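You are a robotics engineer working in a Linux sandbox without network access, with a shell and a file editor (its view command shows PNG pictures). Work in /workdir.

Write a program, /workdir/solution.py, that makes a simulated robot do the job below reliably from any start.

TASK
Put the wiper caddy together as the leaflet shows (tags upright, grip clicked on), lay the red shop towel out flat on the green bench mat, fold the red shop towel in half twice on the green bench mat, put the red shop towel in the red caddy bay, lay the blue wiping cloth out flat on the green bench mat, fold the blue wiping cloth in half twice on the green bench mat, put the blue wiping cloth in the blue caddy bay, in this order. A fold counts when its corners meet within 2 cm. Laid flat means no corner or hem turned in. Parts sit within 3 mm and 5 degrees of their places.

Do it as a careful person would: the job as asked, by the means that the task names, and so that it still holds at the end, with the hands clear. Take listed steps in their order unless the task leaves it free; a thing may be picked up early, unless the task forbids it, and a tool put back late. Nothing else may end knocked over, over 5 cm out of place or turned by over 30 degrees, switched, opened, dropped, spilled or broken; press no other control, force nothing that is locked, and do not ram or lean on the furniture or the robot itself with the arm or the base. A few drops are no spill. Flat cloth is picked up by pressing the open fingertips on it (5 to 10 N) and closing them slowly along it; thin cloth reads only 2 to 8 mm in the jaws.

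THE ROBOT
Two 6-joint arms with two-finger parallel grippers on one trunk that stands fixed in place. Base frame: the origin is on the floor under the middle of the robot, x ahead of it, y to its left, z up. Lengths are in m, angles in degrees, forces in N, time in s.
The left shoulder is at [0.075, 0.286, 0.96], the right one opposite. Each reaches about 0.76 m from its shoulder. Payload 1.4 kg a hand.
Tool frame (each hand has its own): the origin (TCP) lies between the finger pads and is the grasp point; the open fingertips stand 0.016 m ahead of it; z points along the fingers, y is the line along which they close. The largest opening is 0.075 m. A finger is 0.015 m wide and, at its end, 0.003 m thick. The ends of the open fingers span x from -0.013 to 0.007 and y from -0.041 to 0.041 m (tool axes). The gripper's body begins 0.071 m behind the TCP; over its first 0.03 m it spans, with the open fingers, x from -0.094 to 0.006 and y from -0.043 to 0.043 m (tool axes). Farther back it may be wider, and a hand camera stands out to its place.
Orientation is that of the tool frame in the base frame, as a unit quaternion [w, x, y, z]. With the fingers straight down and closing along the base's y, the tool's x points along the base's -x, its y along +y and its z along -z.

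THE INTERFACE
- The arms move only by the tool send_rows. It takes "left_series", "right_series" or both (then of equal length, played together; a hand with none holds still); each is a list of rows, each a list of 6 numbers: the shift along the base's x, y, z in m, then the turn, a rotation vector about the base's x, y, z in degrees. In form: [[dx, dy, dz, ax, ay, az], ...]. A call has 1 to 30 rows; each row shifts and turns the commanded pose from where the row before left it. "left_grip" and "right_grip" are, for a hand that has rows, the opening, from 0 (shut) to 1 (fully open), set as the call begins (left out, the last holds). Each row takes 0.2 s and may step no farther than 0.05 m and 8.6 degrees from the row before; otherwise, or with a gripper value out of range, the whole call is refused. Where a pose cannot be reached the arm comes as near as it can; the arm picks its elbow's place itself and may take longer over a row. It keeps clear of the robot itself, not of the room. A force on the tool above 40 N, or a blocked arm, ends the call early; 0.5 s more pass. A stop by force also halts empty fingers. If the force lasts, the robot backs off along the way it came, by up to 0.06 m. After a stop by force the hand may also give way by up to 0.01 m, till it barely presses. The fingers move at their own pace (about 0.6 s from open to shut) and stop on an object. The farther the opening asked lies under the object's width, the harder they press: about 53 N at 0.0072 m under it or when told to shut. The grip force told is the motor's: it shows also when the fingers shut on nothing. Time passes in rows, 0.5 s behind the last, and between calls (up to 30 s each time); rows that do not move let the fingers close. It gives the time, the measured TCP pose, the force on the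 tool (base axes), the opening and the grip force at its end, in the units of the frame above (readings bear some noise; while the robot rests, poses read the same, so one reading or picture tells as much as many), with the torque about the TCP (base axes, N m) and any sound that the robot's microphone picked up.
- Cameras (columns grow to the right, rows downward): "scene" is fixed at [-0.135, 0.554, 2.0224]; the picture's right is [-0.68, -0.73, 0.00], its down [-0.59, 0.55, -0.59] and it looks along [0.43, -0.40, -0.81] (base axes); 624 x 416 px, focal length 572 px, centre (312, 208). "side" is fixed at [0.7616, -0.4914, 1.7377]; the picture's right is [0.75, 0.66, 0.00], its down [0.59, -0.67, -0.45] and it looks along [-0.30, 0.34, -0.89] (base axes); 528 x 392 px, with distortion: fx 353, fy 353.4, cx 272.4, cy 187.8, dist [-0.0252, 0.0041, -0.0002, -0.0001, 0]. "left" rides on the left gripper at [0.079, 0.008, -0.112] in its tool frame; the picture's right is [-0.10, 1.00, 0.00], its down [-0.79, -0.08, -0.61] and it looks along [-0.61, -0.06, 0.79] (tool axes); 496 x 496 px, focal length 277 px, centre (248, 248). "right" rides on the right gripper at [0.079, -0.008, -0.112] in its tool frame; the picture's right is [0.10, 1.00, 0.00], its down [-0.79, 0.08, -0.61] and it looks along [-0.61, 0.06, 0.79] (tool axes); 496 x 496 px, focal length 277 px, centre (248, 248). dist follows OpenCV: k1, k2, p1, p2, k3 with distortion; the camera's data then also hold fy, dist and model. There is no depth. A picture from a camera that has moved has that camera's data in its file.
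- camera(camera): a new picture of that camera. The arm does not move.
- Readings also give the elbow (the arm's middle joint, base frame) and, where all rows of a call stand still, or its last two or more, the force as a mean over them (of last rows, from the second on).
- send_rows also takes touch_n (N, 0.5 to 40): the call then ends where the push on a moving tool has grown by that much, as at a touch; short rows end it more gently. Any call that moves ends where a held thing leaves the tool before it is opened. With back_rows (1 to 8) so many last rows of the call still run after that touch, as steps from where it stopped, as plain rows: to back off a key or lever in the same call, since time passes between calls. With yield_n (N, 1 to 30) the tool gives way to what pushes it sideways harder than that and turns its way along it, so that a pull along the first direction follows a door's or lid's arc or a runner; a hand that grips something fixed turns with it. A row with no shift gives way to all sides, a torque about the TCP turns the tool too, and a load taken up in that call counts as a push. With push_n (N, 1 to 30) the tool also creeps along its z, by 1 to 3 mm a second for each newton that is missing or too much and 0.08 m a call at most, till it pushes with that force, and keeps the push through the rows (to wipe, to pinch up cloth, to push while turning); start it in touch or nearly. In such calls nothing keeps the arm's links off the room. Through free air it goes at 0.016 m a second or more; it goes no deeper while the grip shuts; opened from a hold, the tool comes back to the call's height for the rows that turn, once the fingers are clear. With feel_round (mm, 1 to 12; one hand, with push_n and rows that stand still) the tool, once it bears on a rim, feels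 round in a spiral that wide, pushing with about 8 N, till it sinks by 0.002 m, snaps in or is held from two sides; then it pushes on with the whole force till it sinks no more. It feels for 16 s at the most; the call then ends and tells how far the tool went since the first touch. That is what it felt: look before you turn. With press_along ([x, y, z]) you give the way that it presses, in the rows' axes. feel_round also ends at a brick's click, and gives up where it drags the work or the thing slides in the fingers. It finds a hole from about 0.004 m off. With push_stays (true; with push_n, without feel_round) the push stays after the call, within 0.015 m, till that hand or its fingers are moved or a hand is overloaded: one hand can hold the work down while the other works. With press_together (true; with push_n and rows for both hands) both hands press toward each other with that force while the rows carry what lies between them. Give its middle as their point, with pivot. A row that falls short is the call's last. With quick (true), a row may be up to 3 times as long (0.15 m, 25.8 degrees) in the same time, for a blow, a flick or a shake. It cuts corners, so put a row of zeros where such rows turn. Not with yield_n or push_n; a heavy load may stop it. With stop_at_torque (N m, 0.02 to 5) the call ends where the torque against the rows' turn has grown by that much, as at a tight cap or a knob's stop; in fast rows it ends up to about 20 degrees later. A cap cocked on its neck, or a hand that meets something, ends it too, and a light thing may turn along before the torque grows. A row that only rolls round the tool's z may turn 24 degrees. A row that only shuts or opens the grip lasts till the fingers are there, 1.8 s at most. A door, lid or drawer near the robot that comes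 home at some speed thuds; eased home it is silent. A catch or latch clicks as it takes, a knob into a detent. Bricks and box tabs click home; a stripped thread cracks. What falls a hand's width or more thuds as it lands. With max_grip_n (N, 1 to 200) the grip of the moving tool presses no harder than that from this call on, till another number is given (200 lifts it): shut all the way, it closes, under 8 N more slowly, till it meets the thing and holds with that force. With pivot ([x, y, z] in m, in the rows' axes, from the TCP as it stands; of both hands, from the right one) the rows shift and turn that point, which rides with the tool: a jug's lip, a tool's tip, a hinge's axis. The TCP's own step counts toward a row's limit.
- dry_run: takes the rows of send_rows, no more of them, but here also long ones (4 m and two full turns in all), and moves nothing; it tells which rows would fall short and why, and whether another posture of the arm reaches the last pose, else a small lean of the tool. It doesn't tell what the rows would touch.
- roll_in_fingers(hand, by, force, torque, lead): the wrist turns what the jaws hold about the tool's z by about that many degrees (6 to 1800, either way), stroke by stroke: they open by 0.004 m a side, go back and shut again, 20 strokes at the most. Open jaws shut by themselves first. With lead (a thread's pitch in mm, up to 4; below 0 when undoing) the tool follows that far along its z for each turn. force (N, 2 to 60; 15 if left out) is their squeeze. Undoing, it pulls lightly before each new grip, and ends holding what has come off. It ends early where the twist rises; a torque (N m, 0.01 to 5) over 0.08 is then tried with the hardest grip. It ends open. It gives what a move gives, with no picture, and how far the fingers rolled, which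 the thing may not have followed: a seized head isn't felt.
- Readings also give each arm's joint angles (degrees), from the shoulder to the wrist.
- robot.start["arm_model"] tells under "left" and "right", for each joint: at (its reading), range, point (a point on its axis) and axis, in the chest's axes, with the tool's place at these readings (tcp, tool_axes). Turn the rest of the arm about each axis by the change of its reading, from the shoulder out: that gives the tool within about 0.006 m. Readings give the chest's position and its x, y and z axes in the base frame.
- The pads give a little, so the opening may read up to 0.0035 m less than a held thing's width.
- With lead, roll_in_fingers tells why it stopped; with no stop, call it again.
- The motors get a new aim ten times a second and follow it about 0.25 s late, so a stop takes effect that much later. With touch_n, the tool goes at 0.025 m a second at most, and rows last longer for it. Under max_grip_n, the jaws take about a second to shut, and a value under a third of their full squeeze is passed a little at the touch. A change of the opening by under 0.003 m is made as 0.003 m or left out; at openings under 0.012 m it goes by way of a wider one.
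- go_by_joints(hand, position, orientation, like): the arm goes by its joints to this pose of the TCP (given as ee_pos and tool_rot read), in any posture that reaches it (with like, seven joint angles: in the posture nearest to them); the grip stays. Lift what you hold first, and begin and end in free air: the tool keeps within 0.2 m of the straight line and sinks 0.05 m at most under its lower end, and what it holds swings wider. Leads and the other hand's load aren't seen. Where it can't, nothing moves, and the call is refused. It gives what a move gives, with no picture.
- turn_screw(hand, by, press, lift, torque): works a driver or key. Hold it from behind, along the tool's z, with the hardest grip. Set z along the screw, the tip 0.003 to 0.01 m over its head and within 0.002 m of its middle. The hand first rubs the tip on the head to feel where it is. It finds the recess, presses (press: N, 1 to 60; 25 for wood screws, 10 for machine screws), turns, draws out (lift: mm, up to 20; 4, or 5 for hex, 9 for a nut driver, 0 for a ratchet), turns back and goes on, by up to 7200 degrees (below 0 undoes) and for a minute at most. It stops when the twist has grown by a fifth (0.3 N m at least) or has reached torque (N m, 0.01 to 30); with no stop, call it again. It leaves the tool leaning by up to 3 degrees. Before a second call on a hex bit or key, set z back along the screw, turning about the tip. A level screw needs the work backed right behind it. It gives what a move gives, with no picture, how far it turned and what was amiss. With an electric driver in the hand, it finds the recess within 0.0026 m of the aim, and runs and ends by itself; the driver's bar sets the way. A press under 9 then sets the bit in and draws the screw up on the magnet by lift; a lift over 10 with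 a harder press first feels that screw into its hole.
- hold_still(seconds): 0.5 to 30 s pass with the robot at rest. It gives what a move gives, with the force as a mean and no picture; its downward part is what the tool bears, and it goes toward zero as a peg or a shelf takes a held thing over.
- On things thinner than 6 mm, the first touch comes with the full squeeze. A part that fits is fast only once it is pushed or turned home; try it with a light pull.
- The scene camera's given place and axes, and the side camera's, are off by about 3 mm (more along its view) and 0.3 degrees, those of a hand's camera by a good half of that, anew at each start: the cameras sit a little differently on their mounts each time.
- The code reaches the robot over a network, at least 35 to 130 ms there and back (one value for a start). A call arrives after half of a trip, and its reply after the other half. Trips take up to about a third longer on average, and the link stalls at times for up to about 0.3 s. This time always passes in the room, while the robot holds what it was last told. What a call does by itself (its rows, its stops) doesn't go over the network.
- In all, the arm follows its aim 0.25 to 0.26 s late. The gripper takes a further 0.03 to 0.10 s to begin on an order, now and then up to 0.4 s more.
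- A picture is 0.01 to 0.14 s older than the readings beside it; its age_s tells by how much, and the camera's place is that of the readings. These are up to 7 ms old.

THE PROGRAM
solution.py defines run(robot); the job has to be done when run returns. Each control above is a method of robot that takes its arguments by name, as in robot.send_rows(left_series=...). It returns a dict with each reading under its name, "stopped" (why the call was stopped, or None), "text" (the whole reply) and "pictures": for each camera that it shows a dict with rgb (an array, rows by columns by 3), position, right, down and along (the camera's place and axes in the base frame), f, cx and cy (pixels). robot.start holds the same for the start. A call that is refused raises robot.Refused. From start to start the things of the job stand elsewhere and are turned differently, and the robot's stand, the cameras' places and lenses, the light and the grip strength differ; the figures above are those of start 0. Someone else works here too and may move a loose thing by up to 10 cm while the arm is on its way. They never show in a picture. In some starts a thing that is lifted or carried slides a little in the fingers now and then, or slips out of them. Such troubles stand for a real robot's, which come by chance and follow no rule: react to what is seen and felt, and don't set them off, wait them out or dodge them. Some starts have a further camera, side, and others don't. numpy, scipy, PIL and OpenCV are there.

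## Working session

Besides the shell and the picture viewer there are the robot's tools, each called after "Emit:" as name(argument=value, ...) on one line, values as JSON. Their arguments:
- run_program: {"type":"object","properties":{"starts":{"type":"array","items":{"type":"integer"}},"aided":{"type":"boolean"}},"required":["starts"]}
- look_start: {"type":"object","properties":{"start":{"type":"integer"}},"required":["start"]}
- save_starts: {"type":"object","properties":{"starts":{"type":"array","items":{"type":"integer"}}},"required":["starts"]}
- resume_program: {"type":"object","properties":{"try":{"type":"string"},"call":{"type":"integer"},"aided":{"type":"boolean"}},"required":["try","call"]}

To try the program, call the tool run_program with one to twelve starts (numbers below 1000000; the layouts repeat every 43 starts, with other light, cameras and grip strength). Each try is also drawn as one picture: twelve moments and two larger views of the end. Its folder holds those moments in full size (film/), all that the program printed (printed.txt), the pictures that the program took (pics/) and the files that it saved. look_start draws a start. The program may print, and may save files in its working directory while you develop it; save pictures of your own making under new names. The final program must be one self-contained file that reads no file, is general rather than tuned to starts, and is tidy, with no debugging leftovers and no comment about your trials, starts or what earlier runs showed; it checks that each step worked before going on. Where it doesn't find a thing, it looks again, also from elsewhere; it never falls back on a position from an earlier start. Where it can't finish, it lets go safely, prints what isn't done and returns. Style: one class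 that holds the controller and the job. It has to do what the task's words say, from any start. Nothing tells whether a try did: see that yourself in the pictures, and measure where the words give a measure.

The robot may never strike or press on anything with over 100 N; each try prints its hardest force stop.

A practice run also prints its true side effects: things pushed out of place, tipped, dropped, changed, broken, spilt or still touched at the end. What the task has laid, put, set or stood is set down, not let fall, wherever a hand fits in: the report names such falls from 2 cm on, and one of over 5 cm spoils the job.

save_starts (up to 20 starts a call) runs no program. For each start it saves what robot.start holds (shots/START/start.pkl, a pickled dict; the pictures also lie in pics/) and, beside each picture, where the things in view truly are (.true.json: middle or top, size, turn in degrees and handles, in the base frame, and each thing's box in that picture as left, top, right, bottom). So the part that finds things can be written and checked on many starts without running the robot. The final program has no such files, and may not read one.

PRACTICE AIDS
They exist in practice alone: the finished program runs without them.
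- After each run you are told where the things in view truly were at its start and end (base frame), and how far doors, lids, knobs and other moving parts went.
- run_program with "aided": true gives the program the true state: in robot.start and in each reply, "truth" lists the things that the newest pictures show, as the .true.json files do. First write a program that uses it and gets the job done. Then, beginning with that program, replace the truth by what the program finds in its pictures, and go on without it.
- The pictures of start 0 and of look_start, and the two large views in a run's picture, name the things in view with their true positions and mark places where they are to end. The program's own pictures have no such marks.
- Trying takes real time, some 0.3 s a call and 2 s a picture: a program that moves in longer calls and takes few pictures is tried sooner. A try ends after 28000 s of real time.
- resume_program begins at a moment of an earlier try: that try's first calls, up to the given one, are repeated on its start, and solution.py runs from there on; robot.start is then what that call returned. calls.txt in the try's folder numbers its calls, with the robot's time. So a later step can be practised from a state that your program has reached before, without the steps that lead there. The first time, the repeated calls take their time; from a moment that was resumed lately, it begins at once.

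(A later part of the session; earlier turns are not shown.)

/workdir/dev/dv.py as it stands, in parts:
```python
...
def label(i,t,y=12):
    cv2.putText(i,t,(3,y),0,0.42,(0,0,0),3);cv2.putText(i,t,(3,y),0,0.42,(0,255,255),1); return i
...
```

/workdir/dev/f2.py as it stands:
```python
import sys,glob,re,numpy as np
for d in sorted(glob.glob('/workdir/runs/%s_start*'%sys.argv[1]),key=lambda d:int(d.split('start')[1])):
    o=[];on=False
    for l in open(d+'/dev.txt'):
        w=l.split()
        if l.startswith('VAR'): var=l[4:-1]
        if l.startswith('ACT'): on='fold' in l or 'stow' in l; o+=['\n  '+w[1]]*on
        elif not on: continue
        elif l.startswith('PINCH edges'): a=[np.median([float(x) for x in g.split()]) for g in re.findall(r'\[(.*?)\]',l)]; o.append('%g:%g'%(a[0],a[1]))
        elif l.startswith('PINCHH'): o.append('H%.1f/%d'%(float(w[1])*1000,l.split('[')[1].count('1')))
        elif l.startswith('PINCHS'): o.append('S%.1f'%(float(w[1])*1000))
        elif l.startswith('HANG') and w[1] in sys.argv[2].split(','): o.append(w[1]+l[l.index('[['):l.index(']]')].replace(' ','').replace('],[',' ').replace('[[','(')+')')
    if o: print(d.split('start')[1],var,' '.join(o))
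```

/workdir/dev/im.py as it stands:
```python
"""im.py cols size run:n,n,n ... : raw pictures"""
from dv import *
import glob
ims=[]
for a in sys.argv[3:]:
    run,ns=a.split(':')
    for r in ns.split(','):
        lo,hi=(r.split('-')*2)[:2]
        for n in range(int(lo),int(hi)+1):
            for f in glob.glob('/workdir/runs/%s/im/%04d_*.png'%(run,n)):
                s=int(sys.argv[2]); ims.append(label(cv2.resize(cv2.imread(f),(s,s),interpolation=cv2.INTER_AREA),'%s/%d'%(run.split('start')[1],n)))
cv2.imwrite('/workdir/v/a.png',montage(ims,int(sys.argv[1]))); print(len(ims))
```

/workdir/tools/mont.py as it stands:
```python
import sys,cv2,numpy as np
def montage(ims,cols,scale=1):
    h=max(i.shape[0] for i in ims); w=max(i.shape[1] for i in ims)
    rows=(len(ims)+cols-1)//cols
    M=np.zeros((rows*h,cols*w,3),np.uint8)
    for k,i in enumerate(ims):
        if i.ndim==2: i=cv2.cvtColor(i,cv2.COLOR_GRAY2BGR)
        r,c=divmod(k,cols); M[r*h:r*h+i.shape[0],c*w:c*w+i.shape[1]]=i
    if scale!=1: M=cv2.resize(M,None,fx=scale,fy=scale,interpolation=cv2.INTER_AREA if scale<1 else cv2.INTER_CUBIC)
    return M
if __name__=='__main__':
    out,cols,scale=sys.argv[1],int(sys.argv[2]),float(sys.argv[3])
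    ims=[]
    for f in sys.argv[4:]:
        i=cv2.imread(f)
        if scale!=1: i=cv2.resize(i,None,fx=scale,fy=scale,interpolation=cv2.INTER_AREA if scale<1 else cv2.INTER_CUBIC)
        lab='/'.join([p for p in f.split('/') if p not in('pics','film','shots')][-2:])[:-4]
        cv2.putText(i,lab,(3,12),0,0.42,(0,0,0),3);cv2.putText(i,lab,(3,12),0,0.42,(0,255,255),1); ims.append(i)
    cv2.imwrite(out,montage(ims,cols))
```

```bash
cd /workdir; python3 dev/f2.py 045 top,up2,hem,bay | cut -c1-900; python3 dev/f2.py 044 top,up2 | cut -c1-500; grep "PINCH at" runs/045_start4[58]/dev.txt runs/045_start52/dev.txt
```

```text
45 blue 0.011 
  fold1 top(-91,-124,7 -93,150,3 -94,149,4 -74,-126,10) 
  fold2 0:9 H2.4/9 hem(-91,-124,7 -93,150,3 -109,132,3 -94,-105,9) -1.5:3.5 0.5:12.5 -1.5:9.5 H2.2/9 hem(-92,-123,7 -93,150,3 -108,132,3 -98,-99,11) 1:10 H2.6/9 hem(-92,-123,7 -93,150,3 -108,131,3 -98,-100,11) -2:7.5 H2.0/9 hem(-92,-123,7 -93,150,3 -107,134,3 -98,-102,10) -1.5:1 4:15.5 2.5:14.5 H2.0/9 hem(-93,-121,7 -93,150,3 -107,133,3 -98,-99,11) top(-93,-121,7 -93,150,3 -107,133,3 -97,-99,11) 
  fold2 0.5:15 H2.4/9 hem(-93,-121,7 -93,150,3 -130,102,3 -97,-100,10) 0.5:2 1.5:22 2:21 H2.9/9 hem(-93,-121,7 -93,150,3 -135,83,3 -95,-100,10) 1:1.5 2.5:27 1.5:24.5 H3.3/9 hem(-93,-121,7 -93,150,3 -135,82,3 -94,-97,11) 2.5:2.5 2.5:4.5 2:4 2.5:5.5 3.5:4.5 4.5:21.5 3.5:6 4:4.5 4:5 4.5:4.5 4:4 4:4 top(-93,-122,7 -93,150,3 -101,76,4 -86,-79,9)
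48 red 0.011 
  fold1 top(-94,-124,9 -95,-121,10 -93,152,4 -94,151,3) 
  fold2 -2:-2 -1.5:6.5 -1.5:10 -2.5:6 H1.6/0 hem(-108,-108,9 -104,-107,9 -106,135,4 -106,134,3) S2.2 up2(-89,167,15 -77,156,12 -96,189,22 -104,187,19) top(-87,147,3 -73,153,3 -100,142,5 -102,148,3) 
  stow bay(-117,-227,5 -105,-223,6 -130,-238,6 -129,-228,5)
50 red 0.013 
  fold1 top(117,-134,6 -131,-129,3 -119,148,12 116,144,6)
52 red 0.011 
  fold1 top(-95,-121,3 -93,150,3 -97,154,11 -97,-122,9) 
  fold2 -1.5:-1.5 -1:10 -1.5:6 -1:13 -1.5:8 H1.6/4 hem(-104,-109,4 -101,139,3 -108,135,11 -104,-104,9) S1.7 up2(-43,70,3 -60,126,3 -109,187,24 -80,157,21) top(-39,66,3 -55,130,3 -107,141,3 -75,115,3) 
  fold1 top(-96,151,19 -93,-122,12 -91,-126,3 -98,151,3) 
  fold2 -1:-1 -0.5:9 -0.5:11.5 -1:10.5 H3.7/0 hem(-109,132,17 -101,-106,12 -101,-111,3 -107,135,3) S1.9 up2(-84,204,27 -100,176,22 -105,188,15 -100,187,21) top(-84,141,21 -100,143,3 -104,150,4 -104,148,6) 
  stow bay(-117,-238,21 -122,-220,5 -122,-209,10 -120,-212,11)
runs/045_start45/dev.txt:PINCH at 11.2 [  0.4 -20.    0.    0.3]
runs/045_start45/dev.txt:PINCH at 8.7 [ -0.  -19.7   0.    0.2]
runs/045_start45/dev.txt:PINCH at 8.4 [  0.2 -19.6   0.    0.2]
runs/045_start45/dev.txt:PINCH at 9.8 [ -0.3 -19.8   0.    0.1]
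runs/045_start45/dev.txt:PINCH at 8.7 [ -0.4 -19.4   0.    0.3]
runs/045_start45/dev.txt:PINCH at 13.0 [  0.6 -20.4   0.    0.3]
runs/045_start45/dev.txt:PINCH at 14.9 [ -0.3 -19.8   0.    0.4]
runs/045_start45/dev.txt:PINCH at 19.1 [ -0.1 -19.9   0.    0.3]
runs/045_start48/dev.txt:PINCH at 8.1 [ -0.4 -19.5   0.   -0.2]
runs/045_start52/dev.txt:PINCH at 8.9 [ -0.1 -19.5   0.    0.1]
runs/045_start52/dev.txt:PINCH at 8.2 [  0.2 -19.8   0.    1. ]
```

```bash
cd /workdir/dev; python3 im.py 6 280 045_start48:240-268 045_start45:372-395
```

```text
17
```

View /workdir/v/a.png

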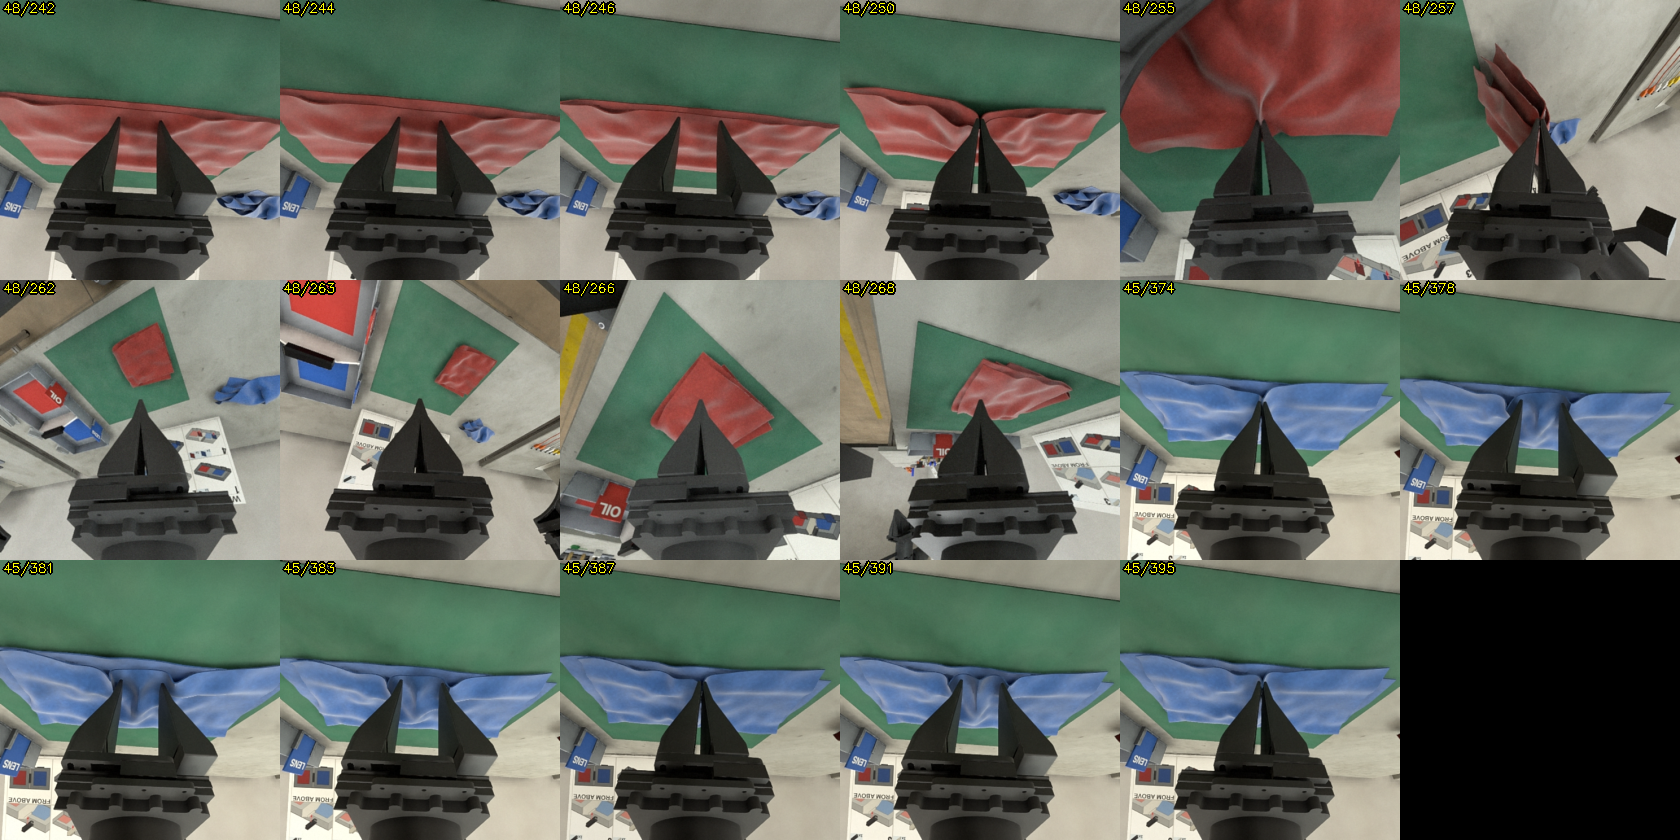

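```bash
cd /workdir; awk '/ACT fold2/{n++} n==1' runs/045_start45/dev.txt | head -32 | grep -v HANG | cut -c1-200; echo; awk '/ACT fold2/{n++} n==1' runs/045_start48/dev.txt | head -40 | grep -v HANG| cut -c1-230; cd dev; cat > t35.py <<'E'
from dv import *
ims=[]
for a in sys.argv[1:]:
    run,ns=a.split(':')
    for n in ns.split(','):
        im=cv2.imread('/workdir/runs/%s/im/%04d_right.png'%(run,int(n)))[140:260,170:340]
        ims.append(label(cv2.resize(im,None,fx=2.4,fy=2.4,interpolation=cv2.INTER_CUBIC),run[-2:]+'/'+n))
cv2.imwrite('/workdir/v/a.png',montage(ims,4))
E
python3 t35.py 045_start45:370,374,378,381,383,387 045_start48:239,242,244,246,250 045_start52:421; ls ../runs/045_start52/im | sed -n '/04[012]/p' | tr '\n' ' '
```

```text
ACT fold2
368 park 8r 2s t=632 | l [-171.6, 438.3, 248.5] e[-0.2, 1.0, -1.5] F[-0.9, -1.2, -0.8] op 0.0/40  
369 hover 10r 2s t=635 | r [-84.5, 18.8, 37.5] e[-1.0, 6.4, 2.3] F[1.2, -0.7, 1.8] op 36.1/0 {'max_grip_n': 200} 
PINCH edges [1.  0.5 0.  0.  0.  0.  0.5] [10.5  0.5  0.   9.5  9.   9.   8.5] [0.14 0.05 0.07 0.09 0.09 0.09 0.12]
371 press 8r 6s t=638 | r [-88.4, 12.9, 22.7] e[16.4, 23.1, 24.4] F[0.4, 1.0, 9.1] op 36.1/0  
PINCH at 11.2 [  0.4 -20.    0.    0.3]
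372 take_hems 1r 25s t=643 | r [-88.9, 11.8, 22.2] e[15.9, 22.1, 23.8] F[-0.5, 0.5, 10.0] op 2.4/17  
373 take_hems 4r 8s t=645 | r [-89.6, 14.6, 40.5] e[-0.3, 2.2, -1.1] F[-0.1, -0.3, -0.5] op 2.4/16  
PINCHH 0.0024 [1 1 1 1 1 1 1 1 1]
375 press 5r 6s t=646 | r [-90.6, 13.8, 23.7] e[3.2, 8.1, 7.3] F[-0.8, -0.3, 2.1] op 2.4/17  
376 take_hems 1r 5s t=648 | r [-90.9, 12.7, 23.7] e[3.0, 7.0, 7.2] F[-0.2, -1.0, 3.1] op 36.3/0  
377 take_hems 3r 5s t=649 | r [-91.0, 14.8, 32.1] e[-1.5, 2.1, -3.5] F[0.4, 1.2, 0.2] op 36.3/0  
PINCH edges [-0.5 -1.5 -1.5 -1.5 -1.5 -1.5 -1. ] [-0.5  9.   6.5  5.5  3.5  3.  -1. ] [0.04 0.12 0.12 0.08 0.08 0.14 0.03]
379 press 4r 4s t=650 | r [-80.4, 15.5, 24.7] e[1.6, 7.8, 4.5] F[-0.3, 1.0, 0.6] op 36.3/0  
380 take_hems 2r 4s t=652 | r [-70.8, 13.6, 23.8] e[-2.6, 5.2, 1.6] F[-0.4, -0.1, 1.0] op 36.3/0  
PINCH edges [1.5 1.  0.5 0.5 0.5 0.5 1. ] [15.5 14.5 13.5 12.5 12.  12.  12.5] [0.16 0.24 0.18 0.2  0.28 0.32 0.16]
382 take_hems 3r 5s t=653 | r [-88.6, 16.2, 30.6] e[-0.5, 4.4, -3.0] F[0.3, 0.4, 0.8] op 36.3/0  
PINCH edges [-1.  -1.  -1.5 -2.  -2.  -1.5 -1.5] [-1.  12.  11.5 10.5  9.5  9.  -1.5] [0.01 0.26 0.18 0.11 0.13 0.15 0.03]
384 press 7r 9s t=655 | r [-92.4, 12.9, 21.8] e[13.8, 21.6, 18.3] F[-0.8, -1.5, 7.1] op 36.3/0  
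PINCH at 8.7 [ -0.  -19.7   0.    0.2]
385 take_hems 1r 6s t=657 | r [-91.9, 13.8, 21.9] e[14.3, 22.4, 18.5] F[0.2, 0.4, 7.2] op 2.2/34  
386 take_hems 3r 5s t=658 | r [-93.0, 14.4, 37.3] e[-2.0, 1.8, -4.2] F[-0.7, -1.4, -0.1] op 2.2/34  
PINCHH 0.0022 [1 1 1 1 1 1 1 1 1]
388 press 5r 8s t=660 | r [-91.8, 14.7, 23.7] e[1.9, 8.6, 4.0] F[0.5, 0.4, 1.6] op 2.2/34  
389 take_hems 1r 5s t=661 | r [-92.8, 9.4, 24.0] e[1.1, 3.1, 3.9] F[-0.5, -2.0, 4.9] op 36.1/0  
390 take_hems 2r 6s t=662 | r [-91.5, 15.3, 33.7] e[-0.7, 2.9, -1.8] F[1.5, 2.9, -1.5] op 36.1/0  
PINCH edges [2.5 1.5 0.5 0.5 0.5 1.  2. ] [ 2.5 12.5 13.5 16.5  0.5  9.5 10. ] [0.02 0.24 0.11 0.16 0.08 0.14 0.11]
392 press 7r 7s t=664 | r [-90.2, 13.8, 22.5] e[14.5, 20.1, 20.2] F[-0.5, -0.3, 9.0] op 36.3/0  
PINCH at 8.4 [  0.2 -19.6   0.    0.2]
393 take_hems 1r 18s t=670 | r [-90.7, 13.2, 22.7] e[13.6, 19.9, 20.3] F[0.5, 0.3, 6.9] op 2.6/8  

ACT fold2
237 park 9r 2s t=396 | l [-171.7, 439.9, 249.7] e[0.4, -1.2, -0.3] F[-1.4, -0.9, -0.8] op 0.0/43  
238 hover 10r 2s t=399 | r [-84.6, 13.8, 36.9] e[1.4, 0.5, 1.3] F[-0.2, -0.7, 1.1] op 35.8/0 {'max_grip_n': 200} 
PINCH edges [-1.  -1.  -1.5 -2.  -2.  -2.  -2. ] [-1.  -1.  -1.5 -2.  -2.  -2.  -2. ] [0.01 0.01 0.02 0.01 0.02 0.02 0.03]
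240 press 4r 3s t=400 | r [-87.8, 13.1, 23.6] e[3.7, 3.5, 7.7] F[0.1, -0.3, 2.2] op 35.8/0  
241 take_hems 3r 5s t=402 | r [-80.0, 13.1, 22.9] e[-4.5, 1.2, 5.2] F[-1.9, -1.4, 6.5] op 35.8/0  
PINCH edges [-1.5 -1.5 -1.  -1.5 -1.5 -1.5 -1.5] [6.5 6.5 6.5 6.5 6.5 6.5 6. ] [0.35 0.28 0.22 0.21 0.18 0.29 0.33]
243 take_hems 1r 3s t=403 | r [-76.1, 13.9, 23.3] e[-4.6, 2.0, 5.6] F[-1.9, -1.2, 3.5] op 35.8/0  
PINCH edges [-1.  -1.  -1.5 -1.5 -1.5 -1.5 -1.5] [10.  10.  10.  10.5 10.5 10.  10. ] [0.33 0.27 0.2  0.25 0.23 0.28 0.31]
245 take_hems 4r 4s t=404 | r [-93.1, 11.2, 29.7] e[-0.1, -1.2, -3.5] F[0.6, 1.1, 0.1] op 35.8/0  
PINCH edges [-2.  -1.5 -2.  -2.5 -2.5 -2.5 -2.5] [5.5 5.5 5.5 6.  6.5 6.5 7. ] [0.29 0.15 0.14 0.14 0.17 0.26 0.18]
247 press 6r 5s t=406 | r [-96.3, 11.3, 21.8] e[12.5, 11.6, 15.9] F[1.1, -0.3, 5.1] op 35.8/0  
PINCH at 8.1 [ -0.4 -19.5   0.   -0.2]
248 take_hems 1r 4s t=407 | r [-96.0, 15.3, 21.8] e[12.7, 15.7, 15.9] F[0.2, -0.9, 6.9] op 1.6/56  
249 take_hems 3r 4s t=409 | r [-95.5, 13.3, 38.3] e[-0.9, 0.0, -2.9] F[-0.6, -0.5, 0.1] op 1.6/56  
PINCHH 0.0016 [0 0 0 0 0 0 0 0 0]
251 fold_again 16r 15s t=413 | r [-94.1, 4.1, 23.0] e[1.4, 0.8, 1.9] F[-0.1, -0.2, 0.8] op 1.3/56 | l [28.1, 63.7, 51.1] e[-1.1, -0.2, 1.0] F[-1.8, 1.7, 0.7] op 38.1/0  
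252 fold_again 3r 4s t=414 | l [13.3, 11.8, 38.0] e[-0.2, -1.7, 2.2] F[-4.2, 2.9, 0.8] op 38.1/0  
253 press 8r 8s t=417 | l [14.3, 13.6, 17.9] e[8.7, -12.1, 27.4] F[-1.6, 1.1, 7.8] op 38.1/0  
254 fold_again 1r 24s t=422 | l [13.4, 14.0, 18.5] e[7.8, -11.7, 27.9] F[1.1, -0.4, 9.3] op 2.2/14  
PINCHS 0.0022 [ 43. -22.   0.  -9.] [ 0. -0.  0. -0.] [ 0.  0. -0. -0.]
256 follow 16r 17s t=426 | r [-97.8, 177.6, 157.2] e[1.0, -1.2, 0.9] F[-1.2, -1.3, 0.1] op 1.3/56 | l [17.5, 190.7, 152.9] e[-1.4, 0.1, -3.8] F[-0.9, -0.1, 0.3] op 2.2/13  
258 follow 13r 14s t=430 | r [-97.7, 9.6, 24.9] e[3.5, 1.1, 3.1] F[0.4, -0.1, 1.4] op 1.3/56 | l [17.8, 19.1, 32.3] e[-1.9, 1.5, 4.0] F[-3.3, 2.3, 0.6] op 2.2/13  
PINCH down [array([10., -2.,  0., -0.]), array([ 53., -24.,   0., -10.])] 0.021043639944465287 0.05222481112872856
259 follow 2r 5s t=431 | r [-97.0, 8.4, 25.2] e[-2.8, 0.7, 0.2] F[1.1, 0.6, 0.2] op 20.5/0 | l [11.9, 18.4, 27.4] e[-1.0, 1.0, -3.5] F[1.6, -0.3, 0.4] op 20.2/0  
260 follow 6r 4s t=433 | r [-92.6, -17.2, 115.0] e[0.8, -1.8, -2.3] F[0.5, 0.8, -2.2] op 20.5/0 | l [11.2, -5.5, 116.7] e[-1.5, -1.4, -3.5] F[3.2, -2.6, -0.5] op 20.2/0  
261 survey 8r 2s t=435 | l [-130.1, 127.4, 328.0] e[-0.2, -2.6, -2.1] F[-0.2, -0.2, -1.4] op 0.0/41 | r [-130.7, -129.1, 328.9] e[-0.4, 0.4, -1.1] F[-1.3, -0.6, -2.3] op 0.0/39  
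262 look left support 258 innov [-0.1  0.1 -0.1] [ 0.02  0.03 -0.07] caddy [  39.4 -305.4] 0.03
263 look right support 316 innov [-0.2 -1.3  0.2] [ 0.07  0.11 -0.09] caddy [  39.5 -305. ] 0.01
TOP 263 red 0.0194 0.26 [[158, 134, 140, 127], [13, 6, 10, 2], 10] t=435
### MARK seen call 263 real 948 sim 435.3
ACT stow
264 park 8r 3s t=438 | r [-172.4, -432.9, 249.9] e[-0.1, 0.8, -0.1] F[-0.5, 0.3, 0.0] op 0.0/39  
265 close_up 7r 2s t=440 | l [-84.7, 124.1, 84.3] e[0.8, -2.6, 1.2] F[2.1, -1.4, -0.4] op 0.0/41  
266 look left support 281 innov [-0.9 -1.5 -1.4] [-0.04  0.13 -0.17] caddy [  39.5 -304.2] -0.08
267 close_up 5r 2s t=442 | l [-108.2, 147.7, 63.9] e[0.1, -1.0, -1.4] F[1.4, -0.4, -1.3] op 0.0/40  
0040_right.png 0401_left.png 0406_left.png 0407_right.png 0410_right.png 0413_right.png 0415_right.png 0417_right.png 0421_right.png 0426_left.png 0428_right.png 
```

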